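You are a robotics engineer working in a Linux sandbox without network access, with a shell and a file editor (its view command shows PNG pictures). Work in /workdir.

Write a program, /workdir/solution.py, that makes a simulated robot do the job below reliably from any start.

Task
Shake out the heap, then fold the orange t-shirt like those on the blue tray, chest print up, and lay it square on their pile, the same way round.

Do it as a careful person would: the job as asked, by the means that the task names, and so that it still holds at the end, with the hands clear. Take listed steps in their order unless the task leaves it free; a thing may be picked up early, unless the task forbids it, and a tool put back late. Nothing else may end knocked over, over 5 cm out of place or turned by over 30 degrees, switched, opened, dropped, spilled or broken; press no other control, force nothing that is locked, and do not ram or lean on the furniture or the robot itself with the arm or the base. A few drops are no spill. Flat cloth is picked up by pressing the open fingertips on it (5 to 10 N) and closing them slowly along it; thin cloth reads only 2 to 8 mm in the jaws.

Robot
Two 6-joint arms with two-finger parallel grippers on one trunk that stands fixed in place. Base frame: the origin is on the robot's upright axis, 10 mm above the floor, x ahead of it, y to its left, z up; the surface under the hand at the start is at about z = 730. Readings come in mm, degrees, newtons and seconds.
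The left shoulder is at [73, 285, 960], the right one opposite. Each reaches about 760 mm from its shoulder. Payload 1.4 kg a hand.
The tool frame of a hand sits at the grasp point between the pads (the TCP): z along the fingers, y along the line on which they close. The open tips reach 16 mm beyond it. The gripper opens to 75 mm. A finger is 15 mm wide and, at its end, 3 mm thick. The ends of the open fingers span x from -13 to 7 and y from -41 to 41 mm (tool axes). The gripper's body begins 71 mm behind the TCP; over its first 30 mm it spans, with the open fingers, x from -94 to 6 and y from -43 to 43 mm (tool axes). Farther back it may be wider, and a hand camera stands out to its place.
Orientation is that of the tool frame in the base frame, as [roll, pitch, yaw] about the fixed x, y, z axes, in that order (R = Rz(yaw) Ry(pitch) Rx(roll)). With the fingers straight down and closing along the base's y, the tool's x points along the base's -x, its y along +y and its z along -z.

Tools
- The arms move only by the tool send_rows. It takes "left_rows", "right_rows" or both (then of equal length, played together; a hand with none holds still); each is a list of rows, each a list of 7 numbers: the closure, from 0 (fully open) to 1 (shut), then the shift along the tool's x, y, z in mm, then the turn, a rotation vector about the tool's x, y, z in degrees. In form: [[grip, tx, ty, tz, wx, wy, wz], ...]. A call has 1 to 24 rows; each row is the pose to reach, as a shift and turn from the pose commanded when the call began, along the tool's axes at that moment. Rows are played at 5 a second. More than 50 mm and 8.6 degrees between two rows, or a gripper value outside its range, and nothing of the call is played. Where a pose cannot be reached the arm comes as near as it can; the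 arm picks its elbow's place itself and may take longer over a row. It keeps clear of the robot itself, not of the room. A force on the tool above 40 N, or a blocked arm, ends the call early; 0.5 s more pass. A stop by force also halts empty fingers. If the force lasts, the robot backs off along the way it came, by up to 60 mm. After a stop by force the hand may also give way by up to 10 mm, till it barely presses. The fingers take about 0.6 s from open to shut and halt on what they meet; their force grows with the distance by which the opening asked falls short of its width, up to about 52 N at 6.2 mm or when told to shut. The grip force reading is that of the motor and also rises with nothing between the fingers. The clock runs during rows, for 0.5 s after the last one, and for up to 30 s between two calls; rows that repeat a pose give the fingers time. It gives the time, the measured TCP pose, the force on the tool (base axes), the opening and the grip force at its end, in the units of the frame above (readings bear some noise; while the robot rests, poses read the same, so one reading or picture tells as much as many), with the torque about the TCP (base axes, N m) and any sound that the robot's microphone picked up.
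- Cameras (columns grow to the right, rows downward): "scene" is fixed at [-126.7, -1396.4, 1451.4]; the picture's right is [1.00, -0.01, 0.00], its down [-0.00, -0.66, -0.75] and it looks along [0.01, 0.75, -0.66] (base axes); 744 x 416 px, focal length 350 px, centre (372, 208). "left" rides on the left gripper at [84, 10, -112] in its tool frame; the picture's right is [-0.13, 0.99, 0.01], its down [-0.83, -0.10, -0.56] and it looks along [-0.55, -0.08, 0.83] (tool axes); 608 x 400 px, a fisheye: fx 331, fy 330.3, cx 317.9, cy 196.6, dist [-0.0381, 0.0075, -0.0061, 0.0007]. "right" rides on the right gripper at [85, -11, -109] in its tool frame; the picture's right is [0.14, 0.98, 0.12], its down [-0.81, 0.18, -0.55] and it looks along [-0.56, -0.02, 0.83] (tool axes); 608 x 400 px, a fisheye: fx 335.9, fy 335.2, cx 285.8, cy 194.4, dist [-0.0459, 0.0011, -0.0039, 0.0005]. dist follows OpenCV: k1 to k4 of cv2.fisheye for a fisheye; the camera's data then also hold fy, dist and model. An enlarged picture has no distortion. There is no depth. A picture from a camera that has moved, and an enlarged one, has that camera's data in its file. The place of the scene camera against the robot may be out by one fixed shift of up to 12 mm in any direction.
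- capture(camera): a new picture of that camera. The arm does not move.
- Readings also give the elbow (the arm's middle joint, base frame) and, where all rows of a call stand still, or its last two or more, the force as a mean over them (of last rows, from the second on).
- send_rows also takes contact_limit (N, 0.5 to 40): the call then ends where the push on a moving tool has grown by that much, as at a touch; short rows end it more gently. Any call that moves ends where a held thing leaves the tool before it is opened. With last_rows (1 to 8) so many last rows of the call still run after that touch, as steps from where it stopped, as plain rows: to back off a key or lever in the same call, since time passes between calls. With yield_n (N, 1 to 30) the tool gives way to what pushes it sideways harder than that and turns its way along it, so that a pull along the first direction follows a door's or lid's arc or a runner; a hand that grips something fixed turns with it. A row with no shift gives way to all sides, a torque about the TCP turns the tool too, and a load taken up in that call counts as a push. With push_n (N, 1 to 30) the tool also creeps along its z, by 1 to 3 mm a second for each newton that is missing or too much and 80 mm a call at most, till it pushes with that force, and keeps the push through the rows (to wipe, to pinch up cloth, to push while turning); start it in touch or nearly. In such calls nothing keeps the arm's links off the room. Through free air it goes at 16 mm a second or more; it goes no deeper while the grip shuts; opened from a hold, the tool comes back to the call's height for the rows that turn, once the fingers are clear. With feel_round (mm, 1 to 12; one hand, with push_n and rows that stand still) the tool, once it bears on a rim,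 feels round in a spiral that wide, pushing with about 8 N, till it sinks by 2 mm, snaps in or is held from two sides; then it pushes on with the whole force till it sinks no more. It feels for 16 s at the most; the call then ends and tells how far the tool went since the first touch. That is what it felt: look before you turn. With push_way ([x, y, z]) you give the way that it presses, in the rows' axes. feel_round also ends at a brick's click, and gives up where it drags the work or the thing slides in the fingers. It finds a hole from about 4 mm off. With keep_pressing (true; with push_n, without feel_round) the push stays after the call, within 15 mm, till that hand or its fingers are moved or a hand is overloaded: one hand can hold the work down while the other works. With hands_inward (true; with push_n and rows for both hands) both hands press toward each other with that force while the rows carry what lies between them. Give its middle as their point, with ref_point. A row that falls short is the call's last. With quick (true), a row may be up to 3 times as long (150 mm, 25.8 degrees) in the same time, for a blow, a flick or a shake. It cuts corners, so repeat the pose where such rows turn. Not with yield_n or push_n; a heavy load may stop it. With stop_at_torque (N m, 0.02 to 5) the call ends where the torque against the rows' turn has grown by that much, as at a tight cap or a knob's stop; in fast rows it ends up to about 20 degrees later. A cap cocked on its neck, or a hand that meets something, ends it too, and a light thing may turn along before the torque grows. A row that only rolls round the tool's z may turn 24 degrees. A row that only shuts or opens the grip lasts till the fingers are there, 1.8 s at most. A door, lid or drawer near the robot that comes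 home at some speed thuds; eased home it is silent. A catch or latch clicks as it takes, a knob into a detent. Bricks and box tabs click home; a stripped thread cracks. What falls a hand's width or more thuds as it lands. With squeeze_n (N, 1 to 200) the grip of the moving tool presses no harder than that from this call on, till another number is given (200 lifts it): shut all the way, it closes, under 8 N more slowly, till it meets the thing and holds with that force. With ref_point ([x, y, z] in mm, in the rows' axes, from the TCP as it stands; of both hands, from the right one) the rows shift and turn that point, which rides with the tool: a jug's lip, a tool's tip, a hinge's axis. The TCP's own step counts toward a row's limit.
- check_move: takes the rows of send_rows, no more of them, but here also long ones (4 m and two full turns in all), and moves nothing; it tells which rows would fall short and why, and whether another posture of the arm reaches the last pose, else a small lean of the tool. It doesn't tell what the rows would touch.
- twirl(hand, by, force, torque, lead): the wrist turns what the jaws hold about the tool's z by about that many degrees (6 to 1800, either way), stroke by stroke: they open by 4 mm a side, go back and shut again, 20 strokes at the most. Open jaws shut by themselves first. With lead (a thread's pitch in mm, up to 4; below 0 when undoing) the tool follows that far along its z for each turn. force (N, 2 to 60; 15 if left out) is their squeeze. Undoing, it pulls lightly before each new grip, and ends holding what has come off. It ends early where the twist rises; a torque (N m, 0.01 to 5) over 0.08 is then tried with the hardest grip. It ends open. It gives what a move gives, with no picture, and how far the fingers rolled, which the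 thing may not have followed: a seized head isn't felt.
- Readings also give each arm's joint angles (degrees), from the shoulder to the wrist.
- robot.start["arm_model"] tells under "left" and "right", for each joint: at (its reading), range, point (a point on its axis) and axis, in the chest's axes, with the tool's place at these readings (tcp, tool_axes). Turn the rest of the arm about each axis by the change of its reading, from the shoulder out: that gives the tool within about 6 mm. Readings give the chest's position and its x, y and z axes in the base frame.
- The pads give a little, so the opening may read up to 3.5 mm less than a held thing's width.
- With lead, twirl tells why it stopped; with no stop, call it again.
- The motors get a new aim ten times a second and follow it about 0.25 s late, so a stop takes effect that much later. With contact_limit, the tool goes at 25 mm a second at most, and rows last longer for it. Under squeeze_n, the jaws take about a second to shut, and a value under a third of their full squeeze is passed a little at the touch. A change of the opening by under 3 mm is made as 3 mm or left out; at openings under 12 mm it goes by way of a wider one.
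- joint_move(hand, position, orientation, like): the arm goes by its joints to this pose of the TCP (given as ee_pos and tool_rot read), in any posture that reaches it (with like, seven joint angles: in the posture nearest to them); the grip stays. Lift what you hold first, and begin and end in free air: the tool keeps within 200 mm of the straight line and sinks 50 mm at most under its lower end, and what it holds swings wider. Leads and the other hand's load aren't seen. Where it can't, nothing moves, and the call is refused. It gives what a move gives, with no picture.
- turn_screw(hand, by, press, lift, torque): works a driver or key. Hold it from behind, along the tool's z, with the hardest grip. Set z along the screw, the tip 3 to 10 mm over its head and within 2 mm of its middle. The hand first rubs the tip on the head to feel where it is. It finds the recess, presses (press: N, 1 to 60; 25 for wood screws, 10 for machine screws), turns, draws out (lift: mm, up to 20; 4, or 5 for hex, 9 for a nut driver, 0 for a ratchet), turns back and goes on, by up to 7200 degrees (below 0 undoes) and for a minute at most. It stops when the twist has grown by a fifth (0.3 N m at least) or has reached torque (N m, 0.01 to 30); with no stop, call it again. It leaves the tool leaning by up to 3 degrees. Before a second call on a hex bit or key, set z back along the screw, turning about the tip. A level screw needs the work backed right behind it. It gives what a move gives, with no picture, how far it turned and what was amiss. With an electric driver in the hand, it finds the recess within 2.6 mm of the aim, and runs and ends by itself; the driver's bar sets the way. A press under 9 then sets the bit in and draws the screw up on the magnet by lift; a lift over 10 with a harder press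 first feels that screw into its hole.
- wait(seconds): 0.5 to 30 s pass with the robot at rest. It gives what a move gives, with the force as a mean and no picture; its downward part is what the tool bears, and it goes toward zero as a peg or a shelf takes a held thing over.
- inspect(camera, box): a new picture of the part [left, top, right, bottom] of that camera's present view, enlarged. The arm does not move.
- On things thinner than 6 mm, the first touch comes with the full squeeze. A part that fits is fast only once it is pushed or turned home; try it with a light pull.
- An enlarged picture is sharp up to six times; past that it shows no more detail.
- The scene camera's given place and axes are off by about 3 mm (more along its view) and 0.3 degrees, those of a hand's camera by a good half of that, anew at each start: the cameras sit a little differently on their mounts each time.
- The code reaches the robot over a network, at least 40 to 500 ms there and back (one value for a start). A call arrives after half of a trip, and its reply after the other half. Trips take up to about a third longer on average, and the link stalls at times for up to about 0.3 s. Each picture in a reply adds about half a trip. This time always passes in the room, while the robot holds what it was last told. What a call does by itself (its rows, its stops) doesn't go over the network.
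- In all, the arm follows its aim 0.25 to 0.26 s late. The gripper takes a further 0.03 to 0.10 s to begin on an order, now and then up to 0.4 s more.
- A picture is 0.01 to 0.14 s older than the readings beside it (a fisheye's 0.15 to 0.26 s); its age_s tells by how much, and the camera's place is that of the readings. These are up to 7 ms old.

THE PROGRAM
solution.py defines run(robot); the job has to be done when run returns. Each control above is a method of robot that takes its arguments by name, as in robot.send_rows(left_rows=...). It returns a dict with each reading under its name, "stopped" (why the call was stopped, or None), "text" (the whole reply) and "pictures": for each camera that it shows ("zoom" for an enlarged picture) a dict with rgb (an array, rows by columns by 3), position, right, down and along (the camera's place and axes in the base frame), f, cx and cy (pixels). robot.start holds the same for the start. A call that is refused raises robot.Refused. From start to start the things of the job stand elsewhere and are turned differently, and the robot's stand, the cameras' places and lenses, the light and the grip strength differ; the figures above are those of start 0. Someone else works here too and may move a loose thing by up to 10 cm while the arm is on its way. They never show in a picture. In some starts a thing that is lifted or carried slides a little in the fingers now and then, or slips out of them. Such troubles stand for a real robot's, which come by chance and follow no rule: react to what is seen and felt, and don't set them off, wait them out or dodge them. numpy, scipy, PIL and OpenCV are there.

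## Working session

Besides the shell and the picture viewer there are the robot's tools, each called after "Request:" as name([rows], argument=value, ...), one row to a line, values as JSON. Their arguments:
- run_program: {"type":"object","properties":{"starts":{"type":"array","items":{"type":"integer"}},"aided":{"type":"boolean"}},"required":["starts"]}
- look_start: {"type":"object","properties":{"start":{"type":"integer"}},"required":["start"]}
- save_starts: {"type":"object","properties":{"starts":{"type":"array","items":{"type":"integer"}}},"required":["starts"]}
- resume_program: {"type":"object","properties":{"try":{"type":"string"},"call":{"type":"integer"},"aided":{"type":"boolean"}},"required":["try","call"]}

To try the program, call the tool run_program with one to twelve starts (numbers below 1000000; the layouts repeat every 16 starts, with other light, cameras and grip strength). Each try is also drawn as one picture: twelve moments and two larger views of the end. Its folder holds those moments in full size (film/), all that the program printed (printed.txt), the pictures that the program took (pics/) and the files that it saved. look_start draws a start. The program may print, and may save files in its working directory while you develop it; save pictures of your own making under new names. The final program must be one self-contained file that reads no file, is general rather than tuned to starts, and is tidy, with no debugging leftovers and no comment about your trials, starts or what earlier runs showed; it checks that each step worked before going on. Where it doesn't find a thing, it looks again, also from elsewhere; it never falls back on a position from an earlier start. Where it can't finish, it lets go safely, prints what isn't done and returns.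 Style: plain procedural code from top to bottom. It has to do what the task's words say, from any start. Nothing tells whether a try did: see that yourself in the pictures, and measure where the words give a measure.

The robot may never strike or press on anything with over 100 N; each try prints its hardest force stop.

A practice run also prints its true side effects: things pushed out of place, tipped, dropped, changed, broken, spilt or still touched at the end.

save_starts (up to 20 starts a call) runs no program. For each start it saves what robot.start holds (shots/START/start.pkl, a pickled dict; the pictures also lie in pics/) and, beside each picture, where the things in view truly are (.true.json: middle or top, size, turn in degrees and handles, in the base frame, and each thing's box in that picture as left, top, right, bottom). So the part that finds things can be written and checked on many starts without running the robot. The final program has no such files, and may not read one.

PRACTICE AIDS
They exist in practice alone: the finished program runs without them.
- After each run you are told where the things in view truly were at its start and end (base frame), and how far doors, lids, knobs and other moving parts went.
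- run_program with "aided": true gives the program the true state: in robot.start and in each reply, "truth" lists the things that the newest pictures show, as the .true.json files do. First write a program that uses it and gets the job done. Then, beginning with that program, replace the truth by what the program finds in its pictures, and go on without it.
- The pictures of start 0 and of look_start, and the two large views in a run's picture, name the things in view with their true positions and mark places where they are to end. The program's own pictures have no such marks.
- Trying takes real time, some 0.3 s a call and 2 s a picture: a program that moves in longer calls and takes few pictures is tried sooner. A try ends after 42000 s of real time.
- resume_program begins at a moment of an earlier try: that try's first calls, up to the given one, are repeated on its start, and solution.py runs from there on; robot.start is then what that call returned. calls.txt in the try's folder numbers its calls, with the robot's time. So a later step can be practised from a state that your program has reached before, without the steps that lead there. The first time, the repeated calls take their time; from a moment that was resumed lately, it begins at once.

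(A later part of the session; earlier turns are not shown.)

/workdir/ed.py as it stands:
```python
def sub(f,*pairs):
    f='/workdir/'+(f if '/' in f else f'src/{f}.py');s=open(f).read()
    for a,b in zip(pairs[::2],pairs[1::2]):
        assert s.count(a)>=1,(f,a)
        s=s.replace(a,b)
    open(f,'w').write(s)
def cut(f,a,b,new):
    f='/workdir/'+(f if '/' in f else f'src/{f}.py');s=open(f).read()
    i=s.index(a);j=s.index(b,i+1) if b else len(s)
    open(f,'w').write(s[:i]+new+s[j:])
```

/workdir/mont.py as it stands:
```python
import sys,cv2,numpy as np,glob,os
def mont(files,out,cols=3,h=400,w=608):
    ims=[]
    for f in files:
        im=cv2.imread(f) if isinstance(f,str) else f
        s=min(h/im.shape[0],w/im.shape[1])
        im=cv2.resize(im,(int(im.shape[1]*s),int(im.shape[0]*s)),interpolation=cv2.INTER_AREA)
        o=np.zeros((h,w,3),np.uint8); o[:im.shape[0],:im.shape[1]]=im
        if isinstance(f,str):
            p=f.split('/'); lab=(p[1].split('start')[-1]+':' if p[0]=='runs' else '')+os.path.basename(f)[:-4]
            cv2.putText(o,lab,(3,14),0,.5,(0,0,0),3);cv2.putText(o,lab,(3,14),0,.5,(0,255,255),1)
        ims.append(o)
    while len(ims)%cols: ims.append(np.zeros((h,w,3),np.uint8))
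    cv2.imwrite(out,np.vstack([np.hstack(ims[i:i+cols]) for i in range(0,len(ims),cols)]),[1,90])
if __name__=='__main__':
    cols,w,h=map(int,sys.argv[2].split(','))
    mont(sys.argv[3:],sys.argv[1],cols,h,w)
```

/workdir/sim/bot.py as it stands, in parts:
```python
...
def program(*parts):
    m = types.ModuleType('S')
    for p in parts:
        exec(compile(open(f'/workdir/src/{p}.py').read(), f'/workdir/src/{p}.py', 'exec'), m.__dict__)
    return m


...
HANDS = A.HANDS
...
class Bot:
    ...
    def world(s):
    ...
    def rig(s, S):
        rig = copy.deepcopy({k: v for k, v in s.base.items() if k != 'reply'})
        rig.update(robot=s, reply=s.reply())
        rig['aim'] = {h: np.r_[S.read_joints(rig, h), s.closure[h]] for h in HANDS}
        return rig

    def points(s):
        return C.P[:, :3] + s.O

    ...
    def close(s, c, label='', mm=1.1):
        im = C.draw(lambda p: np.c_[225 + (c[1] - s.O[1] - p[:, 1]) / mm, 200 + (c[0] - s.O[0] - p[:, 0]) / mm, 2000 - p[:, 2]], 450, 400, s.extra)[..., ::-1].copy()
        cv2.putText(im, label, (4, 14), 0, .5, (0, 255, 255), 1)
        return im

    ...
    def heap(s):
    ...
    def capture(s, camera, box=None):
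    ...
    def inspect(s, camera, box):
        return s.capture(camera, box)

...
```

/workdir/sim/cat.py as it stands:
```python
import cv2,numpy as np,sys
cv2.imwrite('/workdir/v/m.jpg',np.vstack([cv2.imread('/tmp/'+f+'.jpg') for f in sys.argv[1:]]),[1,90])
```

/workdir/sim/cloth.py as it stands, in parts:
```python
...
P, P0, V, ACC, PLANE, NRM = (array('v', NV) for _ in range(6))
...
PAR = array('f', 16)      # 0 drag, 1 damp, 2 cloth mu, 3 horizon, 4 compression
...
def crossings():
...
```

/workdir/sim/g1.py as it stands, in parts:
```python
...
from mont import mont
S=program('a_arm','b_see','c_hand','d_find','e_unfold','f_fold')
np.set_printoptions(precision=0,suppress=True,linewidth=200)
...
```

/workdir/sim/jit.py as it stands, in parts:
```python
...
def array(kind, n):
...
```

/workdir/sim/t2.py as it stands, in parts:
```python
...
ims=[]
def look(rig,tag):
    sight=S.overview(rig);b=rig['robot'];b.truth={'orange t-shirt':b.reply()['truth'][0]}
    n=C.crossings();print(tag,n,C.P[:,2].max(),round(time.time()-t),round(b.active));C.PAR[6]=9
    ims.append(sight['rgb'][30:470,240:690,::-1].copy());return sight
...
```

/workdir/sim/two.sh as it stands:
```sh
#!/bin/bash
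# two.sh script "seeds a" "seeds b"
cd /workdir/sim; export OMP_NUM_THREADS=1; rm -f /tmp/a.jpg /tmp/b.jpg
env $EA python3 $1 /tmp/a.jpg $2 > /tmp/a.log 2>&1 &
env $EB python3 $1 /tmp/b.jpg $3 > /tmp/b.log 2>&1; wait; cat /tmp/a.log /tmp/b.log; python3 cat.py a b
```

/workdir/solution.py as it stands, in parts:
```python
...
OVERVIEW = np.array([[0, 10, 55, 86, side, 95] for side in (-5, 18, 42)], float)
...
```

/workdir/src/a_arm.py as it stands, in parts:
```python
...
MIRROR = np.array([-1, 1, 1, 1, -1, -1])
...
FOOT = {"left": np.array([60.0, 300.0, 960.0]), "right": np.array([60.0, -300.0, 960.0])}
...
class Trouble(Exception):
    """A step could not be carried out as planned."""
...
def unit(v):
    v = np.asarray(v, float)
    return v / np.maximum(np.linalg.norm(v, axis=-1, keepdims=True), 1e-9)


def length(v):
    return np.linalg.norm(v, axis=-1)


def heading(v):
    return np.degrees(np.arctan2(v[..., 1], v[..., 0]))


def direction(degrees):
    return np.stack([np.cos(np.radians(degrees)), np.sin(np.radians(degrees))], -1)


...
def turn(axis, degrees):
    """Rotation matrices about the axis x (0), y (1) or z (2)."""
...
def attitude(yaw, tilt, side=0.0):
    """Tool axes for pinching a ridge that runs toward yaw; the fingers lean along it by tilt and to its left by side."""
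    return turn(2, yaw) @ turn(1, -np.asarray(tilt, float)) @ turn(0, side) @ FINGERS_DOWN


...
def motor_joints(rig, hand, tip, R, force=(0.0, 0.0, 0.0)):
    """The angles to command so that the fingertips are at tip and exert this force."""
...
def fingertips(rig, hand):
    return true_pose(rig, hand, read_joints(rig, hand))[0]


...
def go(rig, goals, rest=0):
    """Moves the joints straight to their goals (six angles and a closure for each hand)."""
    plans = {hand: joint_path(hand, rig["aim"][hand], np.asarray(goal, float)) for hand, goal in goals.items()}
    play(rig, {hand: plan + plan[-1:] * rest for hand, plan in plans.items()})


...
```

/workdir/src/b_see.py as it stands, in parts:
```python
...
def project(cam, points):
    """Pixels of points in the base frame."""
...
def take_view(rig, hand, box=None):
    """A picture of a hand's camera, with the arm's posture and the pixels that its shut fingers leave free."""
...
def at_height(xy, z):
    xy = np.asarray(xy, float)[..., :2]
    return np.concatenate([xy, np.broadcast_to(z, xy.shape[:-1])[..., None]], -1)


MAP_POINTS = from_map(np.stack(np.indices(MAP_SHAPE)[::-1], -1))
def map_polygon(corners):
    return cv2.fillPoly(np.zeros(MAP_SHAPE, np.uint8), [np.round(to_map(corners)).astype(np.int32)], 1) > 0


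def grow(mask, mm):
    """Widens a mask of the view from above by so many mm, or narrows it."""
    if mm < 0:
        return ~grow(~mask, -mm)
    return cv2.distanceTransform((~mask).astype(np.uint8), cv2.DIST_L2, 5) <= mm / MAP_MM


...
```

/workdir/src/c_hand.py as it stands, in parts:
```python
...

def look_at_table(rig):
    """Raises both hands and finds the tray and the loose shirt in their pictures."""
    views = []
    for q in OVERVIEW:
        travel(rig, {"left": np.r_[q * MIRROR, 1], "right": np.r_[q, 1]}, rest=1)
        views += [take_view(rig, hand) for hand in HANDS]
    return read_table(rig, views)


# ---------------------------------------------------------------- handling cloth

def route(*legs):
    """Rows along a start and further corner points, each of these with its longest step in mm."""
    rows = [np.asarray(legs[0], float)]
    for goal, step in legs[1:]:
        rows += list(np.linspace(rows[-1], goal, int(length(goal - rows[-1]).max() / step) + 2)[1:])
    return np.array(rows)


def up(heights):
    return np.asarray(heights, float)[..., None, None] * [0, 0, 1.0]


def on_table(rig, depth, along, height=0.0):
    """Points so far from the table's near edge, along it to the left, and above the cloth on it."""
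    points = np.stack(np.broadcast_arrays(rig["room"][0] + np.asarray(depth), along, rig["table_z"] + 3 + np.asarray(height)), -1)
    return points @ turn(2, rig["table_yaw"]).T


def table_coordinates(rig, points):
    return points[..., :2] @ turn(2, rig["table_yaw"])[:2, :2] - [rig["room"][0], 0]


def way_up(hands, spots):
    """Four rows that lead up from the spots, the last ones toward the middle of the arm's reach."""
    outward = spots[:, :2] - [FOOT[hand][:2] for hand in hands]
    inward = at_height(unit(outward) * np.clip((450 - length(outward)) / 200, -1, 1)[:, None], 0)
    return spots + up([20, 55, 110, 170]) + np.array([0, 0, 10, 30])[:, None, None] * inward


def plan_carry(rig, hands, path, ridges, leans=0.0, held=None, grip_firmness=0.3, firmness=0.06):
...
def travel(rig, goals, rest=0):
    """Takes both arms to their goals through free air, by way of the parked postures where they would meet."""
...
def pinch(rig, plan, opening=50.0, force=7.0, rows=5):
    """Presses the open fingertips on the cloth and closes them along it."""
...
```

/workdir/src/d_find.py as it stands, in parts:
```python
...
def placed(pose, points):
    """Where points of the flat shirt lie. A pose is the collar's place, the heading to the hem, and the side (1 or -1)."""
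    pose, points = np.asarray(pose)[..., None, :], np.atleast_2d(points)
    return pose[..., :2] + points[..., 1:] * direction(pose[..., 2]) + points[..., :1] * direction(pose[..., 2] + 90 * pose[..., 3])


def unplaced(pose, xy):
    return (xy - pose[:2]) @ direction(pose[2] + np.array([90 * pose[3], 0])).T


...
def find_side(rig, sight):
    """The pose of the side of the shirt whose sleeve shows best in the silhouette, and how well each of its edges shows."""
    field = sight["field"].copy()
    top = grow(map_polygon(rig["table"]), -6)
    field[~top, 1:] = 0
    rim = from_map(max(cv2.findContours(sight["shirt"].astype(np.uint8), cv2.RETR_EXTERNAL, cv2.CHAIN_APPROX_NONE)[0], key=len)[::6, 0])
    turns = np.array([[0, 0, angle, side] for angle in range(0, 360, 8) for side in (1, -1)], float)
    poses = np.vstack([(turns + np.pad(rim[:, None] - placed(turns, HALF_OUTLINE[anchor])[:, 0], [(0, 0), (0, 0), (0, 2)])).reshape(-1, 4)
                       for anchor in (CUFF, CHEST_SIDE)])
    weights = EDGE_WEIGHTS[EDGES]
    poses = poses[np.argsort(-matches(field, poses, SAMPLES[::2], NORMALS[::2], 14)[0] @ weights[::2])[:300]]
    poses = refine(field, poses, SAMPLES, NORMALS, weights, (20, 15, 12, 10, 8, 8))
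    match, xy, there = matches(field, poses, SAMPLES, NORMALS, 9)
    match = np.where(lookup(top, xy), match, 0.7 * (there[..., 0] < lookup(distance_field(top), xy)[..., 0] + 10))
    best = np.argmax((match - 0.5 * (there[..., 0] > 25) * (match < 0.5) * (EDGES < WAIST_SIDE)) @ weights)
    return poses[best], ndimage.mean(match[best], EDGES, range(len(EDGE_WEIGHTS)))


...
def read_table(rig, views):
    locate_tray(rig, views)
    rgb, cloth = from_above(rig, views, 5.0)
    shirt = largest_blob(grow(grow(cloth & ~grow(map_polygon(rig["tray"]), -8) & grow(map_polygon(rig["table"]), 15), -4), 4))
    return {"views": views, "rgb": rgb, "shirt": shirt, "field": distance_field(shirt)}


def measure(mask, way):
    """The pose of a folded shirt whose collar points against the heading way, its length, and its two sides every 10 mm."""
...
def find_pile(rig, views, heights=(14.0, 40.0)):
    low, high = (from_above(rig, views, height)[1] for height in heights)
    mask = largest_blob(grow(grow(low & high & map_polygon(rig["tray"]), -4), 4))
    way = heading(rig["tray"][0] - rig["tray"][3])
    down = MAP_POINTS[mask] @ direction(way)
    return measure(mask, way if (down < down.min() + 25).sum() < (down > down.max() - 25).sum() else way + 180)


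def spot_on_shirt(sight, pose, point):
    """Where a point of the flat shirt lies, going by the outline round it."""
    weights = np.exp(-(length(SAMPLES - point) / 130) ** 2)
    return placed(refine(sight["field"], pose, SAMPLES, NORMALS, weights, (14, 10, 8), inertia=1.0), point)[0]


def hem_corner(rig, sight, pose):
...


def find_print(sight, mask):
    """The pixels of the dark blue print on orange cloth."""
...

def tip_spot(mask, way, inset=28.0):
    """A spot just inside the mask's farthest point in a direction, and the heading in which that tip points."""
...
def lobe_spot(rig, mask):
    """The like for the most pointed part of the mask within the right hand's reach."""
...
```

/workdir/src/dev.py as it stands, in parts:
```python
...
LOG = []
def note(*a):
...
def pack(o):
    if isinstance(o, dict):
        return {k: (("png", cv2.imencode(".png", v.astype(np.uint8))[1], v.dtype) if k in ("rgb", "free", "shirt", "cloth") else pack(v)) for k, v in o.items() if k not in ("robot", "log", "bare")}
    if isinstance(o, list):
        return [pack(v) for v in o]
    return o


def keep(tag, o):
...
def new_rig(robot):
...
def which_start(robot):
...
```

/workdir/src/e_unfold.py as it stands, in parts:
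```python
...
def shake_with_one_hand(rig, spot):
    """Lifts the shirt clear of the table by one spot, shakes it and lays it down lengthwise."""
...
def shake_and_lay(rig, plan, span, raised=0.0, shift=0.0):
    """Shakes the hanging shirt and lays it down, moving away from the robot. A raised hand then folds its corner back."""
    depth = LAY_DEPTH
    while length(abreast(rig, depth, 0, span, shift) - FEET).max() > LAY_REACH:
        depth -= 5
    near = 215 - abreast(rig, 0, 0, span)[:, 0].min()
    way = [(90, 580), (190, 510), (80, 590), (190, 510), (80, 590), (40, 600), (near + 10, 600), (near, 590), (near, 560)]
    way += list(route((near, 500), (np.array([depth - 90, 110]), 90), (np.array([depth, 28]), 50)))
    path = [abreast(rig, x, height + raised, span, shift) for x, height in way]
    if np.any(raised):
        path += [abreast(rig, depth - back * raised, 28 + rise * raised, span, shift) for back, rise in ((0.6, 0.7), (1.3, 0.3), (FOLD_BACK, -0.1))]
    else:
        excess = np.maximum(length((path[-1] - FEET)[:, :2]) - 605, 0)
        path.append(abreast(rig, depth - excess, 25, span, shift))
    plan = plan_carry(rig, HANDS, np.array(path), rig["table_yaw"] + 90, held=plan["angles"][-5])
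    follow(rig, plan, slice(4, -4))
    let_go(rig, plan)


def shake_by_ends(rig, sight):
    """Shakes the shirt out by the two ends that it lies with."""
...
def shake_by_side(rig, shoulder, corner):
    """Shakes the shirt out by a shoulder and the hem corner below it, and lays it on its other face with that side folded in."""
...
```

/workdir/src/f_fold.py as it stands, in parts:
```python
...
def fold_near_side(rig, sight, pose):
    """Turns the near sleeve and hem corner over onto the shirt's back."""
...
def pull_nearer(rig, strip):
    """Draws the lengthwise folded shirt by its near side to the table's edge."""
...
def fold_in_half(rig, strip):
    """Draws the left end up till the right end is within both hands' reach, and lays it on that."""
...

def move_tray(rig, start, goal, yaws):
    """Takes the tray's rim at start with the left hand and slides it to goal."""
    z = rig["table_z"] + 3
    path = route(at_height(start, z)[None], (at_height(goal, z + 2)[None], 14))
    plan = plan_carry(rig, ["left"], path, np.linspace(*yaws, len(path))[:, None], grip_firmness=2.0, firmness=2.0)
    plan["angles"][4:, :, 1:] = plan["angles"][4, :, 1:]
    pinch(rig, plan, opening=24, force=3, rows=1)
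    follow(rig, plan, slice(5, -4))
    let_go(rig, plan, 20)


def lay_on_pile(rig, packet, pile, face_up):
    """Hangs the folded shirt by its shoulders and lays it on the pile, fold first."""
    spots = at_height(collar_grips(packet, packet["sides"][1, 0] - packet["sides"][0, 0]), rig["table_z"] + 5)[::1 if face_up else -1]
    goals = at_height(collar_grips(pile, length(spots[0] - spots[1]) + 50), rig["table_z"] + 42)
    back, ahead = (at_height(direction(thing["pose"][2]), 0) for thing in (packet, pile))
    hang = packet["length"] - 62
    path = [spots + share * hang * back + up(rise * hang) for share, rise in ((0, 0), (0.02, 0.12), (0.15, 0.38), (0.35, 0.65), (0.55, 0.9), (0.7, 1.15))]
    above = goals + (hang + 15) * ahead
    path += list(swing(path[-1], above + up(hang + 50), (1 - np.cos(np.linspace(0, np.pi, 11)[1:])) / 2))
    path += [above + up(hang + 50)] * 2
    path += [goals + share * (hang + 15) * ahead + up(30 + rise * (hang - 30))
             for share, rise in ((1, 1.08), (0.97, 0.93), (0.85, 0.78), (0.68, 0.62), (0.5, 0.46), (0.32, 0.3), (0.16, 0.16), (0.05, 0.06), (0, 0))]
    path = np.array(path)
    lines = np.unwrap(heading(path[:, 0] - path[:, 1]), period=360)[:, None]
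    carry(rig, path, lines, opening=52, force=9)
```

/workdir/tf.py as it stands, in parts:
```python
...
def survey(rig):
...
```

```bash
cd /workdir; python3 - <<'E'
from ed import *
cut('e_unfold','    way = [(90, 580)','    path = [abreast','''    way = [(90, 580), (70, 500), (50, 620), (near + 30, 500), (near + 12, 620), (near + 4, 610), (near, 600), (near, 590)]
    way += [(near + share * (depth - near), height) for share, height in
            ((0.08, 565), (0.2, 510), (0.33, 435), (0.47, 350), (0.62, 260), (0.77, 170), (0.89, 95), (0.97, 48), (1, 28))]
''')
sub('d_find','''    weights = EDGE_WEIGHTS[EDGES]
''','''    poses = poses[placed(poses, HALF_OUTLINE[CUFF])[:, 0, 0] < np.minimum(rim[:, 0].max() - 150, placed(poses, [0, 250])[:, 0, 0])]
    weights = EDGE_WEIGHTS[EDGES]
''')
cut('f_fold','def move_tray(','def lay_on_pile','''def tray_way(rig, pile):
    """Rows (x, y, heading) for a point of the tray's right rim that bring the pile's right side within the right hand's reach."""
    middle, yaw = rig["tray"].mean(0), heading(rig["tray"][3] - rig["tray"][0])
    pose = np.r_[middle, yaw, 1]
    grip = np.array([3 - rig["room"][10] / 2, 90])
    while length(placed(pose, grip)[0] - FOOT["left"][:2]) > 560:
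        grip[1] -= 10
    corners = unplaced(pose, placed(pile["pose"], [[across, down] for across in (-108, 108) for down in (60, pile["length"])]))
    corners, rows = corners[corners[:, 0] < 0], []
    for _ in range(30):
        rows.append(np.r_[placed(pose, grip)[0], pose[2]])
        if length(placed(pose, corners) - FOOT["right"][:2]).max() < 735:
            break
        lever, pull = rows[-1][:2] - pose[:2], 6 * unit(FOOT["right"][:2] - rows[-1][:2])
        pose += [*pull, np.degrees((lever[0] * pull[1] - lever[1] * pull[0]) / 140 ** 2), 0]
    return np.array(rows)


def slide_tray(rig, rows):
    """Takes the tray's rim with the left hand and slides it along the rows."""
    path = at_height(rows[:, None], rig["table_z"] + 6)
    plan = plan_carry(rig, ["left"], path, rows[:, 2:], grip_firmness=2.0, firmness=2.0)
    plan["angles"][:, :, 1:] = plan["angles"][np.argmax(np.abs(plan["angles"][4:-4, 0, 1])) + 4, :, 1:] * [1, 0]
    pinch(rig, plan, opening=26, force=2, rows=1)
    follow(rig, plan, slice(5, -4))
    let_go(rig, plan, 22)


''')
E
cat > src/g_main.py <<'E'


# ---------------------------------------------------------------- the job

def shake_out(rig):
    """Shakes the shirt out till it lies on its front with its far side folded in; returns the sight and its pose."""
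    last = None
    for _ in range(9):
        sight = look_at_table(rig)
        way = direction(rig["table_yaw"] + 63)
        pose, shows = find_side(rig, sight) if last in ("ends", "side") else (None, np.zeros(9))
        note("STATE", last, pose, shows * 100, np.ptp(MAP_POINTS[sight["shirt"]] @ way), find_print(sight, sight["shirt"]).sum())
        if last == "side" and shows[[NECK, SHOULDER_SEAM, CHEST_SIDE, WAIST_SIDE]].mean() > 0.5 and find_print(sight, sight["shirt"]).sum() < 100:
            return sight, pose
        try:
            if np.average(shows[EDGES], weights=EDGE_WEIGHTS[EDGES]) > 0.45:
                last = "side"
                shake_by_side(rig, spot_on_shirt(sight, pose, SHOULDER_GRIP), hem_corner(rig, sight, pose))
            elif last == "one" and np.ptp(MAP_POINTS[sight["shirt"]] @ way) > 560:
                last = "ends"
                shake_by_ends(rig, sight)
            else:
                spot = tip_spot(sight["shirt"] & grow(map_polygon(rig["table"]), -5), -way)[0] if last == "one" else lobe_spot(rig, sight["shirt"])
                last = "one"
                shake_with_one_hand(rig, spot)
        except Trouble as trouble:
            note("TROUBLE", trouble)
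            last = None
            put_down(rig)
    raise Trouble("the shirt did not come to lie flat")


def put_down(rig):
    """Lowers what the hands hold onto the free part of the table, and lets go."""
    holding = [hand for hand in HANDS if rig["aim"][hand][6] > 0.9 and rig["reply"][hand + "_grip_width"] > 0.8]
    if holding and max(fingertips(rig, hand)[2] for hand in holding) > rig["table_z"] + 120:
        for height in (330, 110):
            spots = dict(zip(HANDS, on_table(rig, 190, np.array([-20, -340]), height)))
            go(rig, {hand: np.r_[motor_joints(rig, hand, spots[hand], attitude(0, 20)), hand in holding] for hand in HANDS})
    go(rig, {hand: np.r_[rig["aim"][hand][:6], 0.4] for hand in HANDS}, rest=2)
    go(rig, {hand: rig["aim"][hand] - [0, 15 * (fingertips(rig, hand)[2] < rig["table_z"] + 200), 0, 0, 0, 0, 0] for hand in HANDS})


def run(robot):
    rig = new_rig(robot)
    n = which_start(robot)
    globals().update(VARIANTS.get(n, {}))
    survey(rig)
    keep("rig", rig)
    job(rig)


def job(rig):
    packet = None
    try:
        sight, pose = shake_out(rig)
        fold_near_side(rig, sight, pose)
        pull_nearer(rig, measure(look_at_table(rig)["shirt"], pose[2]))
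        strip = measure(look_at_table(rig)["shirt"], pose[2])
        fold_in_half(rig, strip)
        sight = look_at_table(rig)
        packet = measure(sight["shirt"], 90)
    except Exception:
        note(traceback.format_exc())
        put_down(rig)
        sight = look_at_table(rig)
    try:
        rows = tray_way(rig, find_pile(rig, sight["views"]))
        note("TRAY", rows[0], rows[-1], rig["tray"].mean(0), heading(rig["tray"][3] - rig["tray"][0]))
        if len(rows) > 1:
            slide_tray(rig, rows)
            sight = look_at_table(rig)
            note("TRAY", rig["tray"].mean(0), heading(rig["tray"][3] - rig["tray"][0]))
        if packet:
            lay_on_pile(rig, measure(sight["shirt"], 90), find_pile(rig, sight["views"]), direction(pose[2])[1] < 0)
            look_at_table(rig)
        if len(rows) > 1:
            slide_tray(rig, rows[::-1])
            look_at_table(rig)
            note("TRAY", rig["tray"].mean(0), heading(rig["tray"][3] - rig["tray"][0]))
    except Exception:
        note(traceback.format_exc())


VARIANTS = {1: dict(FOLD_BACK=2.6), 3: dict(FOLD_BACK=2.6, SIDE_FOLD=(136, 105)), 4: dict(FOLD_BACK=2.1, SIDE_FOLD=(136, 115)), 9: dict(FOLD_BACK=2.1, SIDE_FOLD=(136, 115))}
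E
python3 - <<'E'
from ed import *
cut('dev','def look(rig',None,'''def look_at_table(rig):
    views, zooms = [], []
    for k, q in enumerate(OVERVIEW):
        travel(rig, {"left": np.r_[q * MIRROR, 1], "right": np.r_[q, 1]}, rest=1)
        views += [take_view(rig, hand) for hand in HANDS]
        zooms += [take_view(rig, hand, [150, 0, 450, 300]) for hand in HANDS]
    side = scene_zoom(rig, (480, -130, 760), 520)
    sight = read_table(rig, views)
    keep("look", dict(sight, field=0, zooms=zooms, side=side, tray=rig["tray"], truth=dict(rig["robot"].truth)))
    note("LOOK", len(LOG) - 1)
    return sight


def scene_zoom(rig, at, radius):
    cam = SCENE[0]
    (u, v), r = project(cam, np.array(at, float)), radius * cam["f"] / length(np.array(at) - cam["position"])
    h, w = cam["rgb"].shape[:2]
    try:
        return rig["robot"].inspect(camera="scene", box=[int(max(u - r, 0)), int(max(v - r * 0.7, 0)), int(min(u + r, w)), int(min(v + r * 0.7, h))])["pictures"]["zoom"]
    except Exception as e:
        note("zoom", e)


def snap(rig, tag, cams=()):
    tips = np.array([fingertips(rig, h) for h in HANDS])
    pics = [scene_zoom(rig, tips.mean(0) - [0, 0, (tips[:, 2].mean() - rig["table_z"]) / 2], 450)] + [rig["robot"].capture(camera=c)["pictures"][c] for c in cams]
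    keep("snap_" + tag, dict(pics=pics, truth=dict(rig["robot"].truth), tips=tips))
    note("SNAP", len(LOG) - 1, tag, tips.ravel())


SCENE = []
plain_plan_carry, plain_let_go, plain_follow = plan_carry, let_go, follow


def plan_carry(*a, **k):
    p = plain_plan_carry(*a, **k)
    if len(p["path"]) > 11:
        note("PLAN", traceback.extract_stack()[-3].name, len(p["path"]), round(p["cost"]), p["room"].min().round(), p["room"].argmin(), p["path"][4].ravel(), p["angles"][4].ravel(), p["path"][-5].ravel(), p["angles"][-5].ravel())
    return p


def let_go(rig, plan, *a):
    if len(plan["hands"]) == 2 or plan["hands"][0] == "left":
        snap(rig, "down", plan["hands"])
    plain_let_go(rig, plan, *a)


def follow(rig, plan, rows, *a, **k):
    stop = {"lay_on_pile": 21, "fold_in_half": len(plan["path"]) - 12}.get(traceback.extract_stack()[-3].name)
    if stop and rows == slice(5, -4):
        plain_follow(rig, plan, slice(5, stop))
        snap(rig, "up", HANDS)
        rows = slice(stop, -4)
    plain_follow(rig, plan, rows, *a, **k)
''')
sub('dev','''    return rig
''','''    SCENE.append(robot.start["pictures"].get("scene"))
    return rig
''','return {k: (("png"','return {k: 0 if k == "field" else (("png"')
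E
cat > sim/m1.py <<'E'
import time,sys
from bot import *
from mont import mont
import traceback
S=program('a_arm','b_see','c_hand','d_find','e_unfold','f_fold','g_main')
np.set_printoptions(precision=0,suppress=True,linewidth=200)
for k,v in os.environ.items():
    if k.startswith('S_'):setattr(S,k[2:],eval(v))
S.note=lambda *a:print(*[str(x)[-200:] for x in a],flush=True);S.traceback=traceback
pc=S.plan_carry
def spy(*a,**k):
    p=pc(*a,**k);name=traceback.extract_stack()[-3].name
    if p['room'].min()<3 or name in('fold_in_half','lay_on_pile','job'):print('plan',name,len(p['path']),round(p['cost']),p['room'].min().round(),p['room'].argmin(),p['angles'][4].ravel(),p['angles'][-5].ravel(),np.abs(np.diff(p['angles'],axis=0)).max().round())
    return p
S.plan_carry=spy
lt=S.look_at_table
def look(rig):
    s=lt(rig);c=b.points().mean(0);ims.append(b.close(c,f'{seed} {C.crossings()} {b.active:.0f}',1.9 if np.ptp(b.points(),axis=0).max()>480 else 1.2));C.PAR[6]=9
    np.save(f'data/s{C.NV}_{seed}_{len(ims)-n0}.npy',C.P[:,:3]);return s
S.look_at_table=look
st=S.slide_tray
def slide(rig,rows):
    st(rig,rows);a=rows[-1,2]-rows[0,2];T=S.turn(2,a)[:2,:2];room=b.base['room']
    room[7:9]=rows[-1,:2]+T@(room[7:9]-rows[0,:2]);room[9]+=a;b.pile[:2]=rows[-1,:2]+T@(b.pile[:2]-rows[0,:2]);b.pile_yaw+=a;b.world()
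S.slide_tray=slide
ims=[]
for seed in map(int,sys.argv[2:]):
    n0=len(ims);b=Bot(seed);b.heap();rig=b.rig(S)
    S.job(rig)
    while len(ims)%9:ims.append(ims[0]*0)
    mont(ims,sys.argv[1],9,178,200)
E
time S_FOLD_BACK=3 S_SIDE_FOLD=136,100 sim/two.sh m1.py 2 3
```

```text
STATE None None [0. 0. 0. 0. 0. 0. 0. 0. 0.] 296.28544435478153 0
plan shake_out 36 567 -5.0 31 [1. 2. 0.] [-21.  45.  50.] 19.0
right hand out of reach row 3 [606. 124. 695.] [35. 99. 13. 17.  4. 36.]
TROUBLE a move ended early (it fell short)
STATE None None [0. 0. 0. 0. 0. 0. 0. 0. 0.] 622.0739911863991 0
plan shake_out 36 547 -5.0 31 [-27.   7.   0.] [-21.  45.  50.] 19.0
right hand out of reach row 3 [607. 124. 696.] [35. 99. 13. 18.  4. 35.]
TROUBLE a move ended early (it fell short)
STATE None None [0. 0. 0. 0. 0. 0. 0. 0. 0.] 653.3290341325403 0
plan shake_out 36 544 -5.0 31 [-28.   2.   0.] [-21.  45.  50.] 19.0
right hand out of reach row 3 [606. 124. 696.] [35. 99. 13. 17.  4. 36.]
TROUBLE a move ended early (it fell short)
STATE None None [0. 0. 0. 0. 0. 0. 0. 0. 0.] 577.4266527618204 0
plan shake_out 37 591 -5.0 32 [29.  3.  0.] [-21.  45.  50.] 20.0
right hand out of reach row 4 [607. 124. 695.] [35. 99. 13. 18.  4. 36.]
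TROUBLE a move ended early (it fell short)
STATE None None [0. 0. 0. 0. 0. 0. 0. 0. 0.] 666.3847427172707 0
plan shake_out 36 540 -5.0 31 [-35.   3.   0.] [-21.  45.  50.] 19.0
right hand out of reach row 3 [608. 126. 697.] [35. 99. 11. 20.  4. 36.]
TROUBLE a move ended early (it fell short)
STATE None None [0. 0. 0. 0. 0. 0. 0. 0. 0.] 653.7305254908783 909
plan shake_out 36 539 -5.0 31 [-38.   4.   0.] [-21.  45.  50.] 19.0
right hand out of reach row 3 [607. 126. 697.] [35. 99. 12. 19.  4. 36.]
TROUBLE a move ended early (it fell short)
STATE None None [0. 0. 0. 0. 0. 0. 0. 0. 0.] 697.5478576750068 0
plan shake_out 37 582 -5.0 32 [23.  3.  0.] [-21.  45.  50.] 19.0
right hand out of reach row 4 [607. 124. 695.] [35. 99. 12. 18.  4. 36.]
TROUBLE a move ended early (it fell short)
STATE None None [0. 0. 0. 0. 0. 0. 0. 0. 0.] 692.0744008855629 0
plan shake_out 36 538 -5.0 31 [-39.   4.   0.] [-21.  45.  50.] 19.0
right hand out of reach row 3 [606. 125. 696.] [35. 99. 13. 17.  4. 36.]
TROUBLE a move ended early (it fell short)
STATE None None [0. 0. 0. 0. 0. 0. 0. 0. 0.] 623.7137360244687 0
plan shake_out 36 544 -5.0 31 [-29.   4.   0.] [-21.  45.  50.] 19.0
right hand out of reach row 3 [606. 124. 696.] [35. 99. 13. 17.  4. 36.]
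TROUBLE a move ended early (it fell short)
_out(rig)
                  ~~~~~~~~~^^^^^
  File "/workdir/src/g_main.py", line 30, in shake_out
    raise Trouble("the shirt did not come to lie flat")
S.Trouble: the shirt did not come to lie flat

TRAY [599. 242.  11.] [538. 194.  -4.] [481. 377.] 10.937496728710247
TRAY [461. 355.] -4.393665645666433
plan slide 14 55 3.0 13 [-4.  7.  0.] [11. 19. 10.] 10.0
TRAY [481. 377.] 10.937496728710247
STATE None None [0. 0. 0. 0. 0. 0. 0. 0. 0.] 429.9032921584936 0
STATE one None [0. 0. 0. 0. 0. 0. 0. 0. 0.] 669.335334710282 0
STATE ends [ 730. -509.   85.    1.] [53.  0. 22. 98. 94.  0.  0. 19.  0.] 610.0787359752679 0
STATE one None [0. 0. 0. 0. 0. 0. 0. 0. 0.] 689.7013836687911 0
STATE ends [ 901. -259.  200.   -1.] [  0.   0.   0.   9.  84. 100.  58.   0.   0.] 609.3648080236835 0
STATE one None [0. 0. 0. 0. 0. 0. 0. 0. 0.] 599.4446827122256 0
STATE ends [875. 120. 255.  -1.] [ 0.  0. 81. 87. 26.  0.  0. 20. 29.] 643.6337355354074 828
STATE one None [0. 0. 0. 0. 0. 0. 0. 0. 0.] 580.6944263550402 0
STATE ends [446.  55. 307.  -1.] [ 86. 100.  99. 100.  99.  97.  99.  69.  14.] 614.0994045169778 0
plan shake_by_side 16 666 -9.0 2 [-62.   5.   0. -45.  45.   0.] [-99.   1.  69. -93.  12.  76.] 41.0
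right hand out of reach row 2 [ 619. -526.  755.] [-20.  85.  18.  56. -19.  56.]
TROUBLE a move ended early (it fell short)
_out(rig)
                  ~~~~~~~~~^^^^^
  File "/workdir/src/g_main.py", line 30, in shake_out
    raise Trouble("the shirt did not come to lie flat")
S.Trouble: the shirt did not come to lie flat

TRAY [609. 205.   8.] [537. 160.  -9.] [519. 350.] 7.572822870212247
TRAY [493. 325.] -9.500769126960764
TRAY [519. 350.] 7.572822870212247
real	1m27.856s
user	2m47.691s
sys	0m0.980s
```

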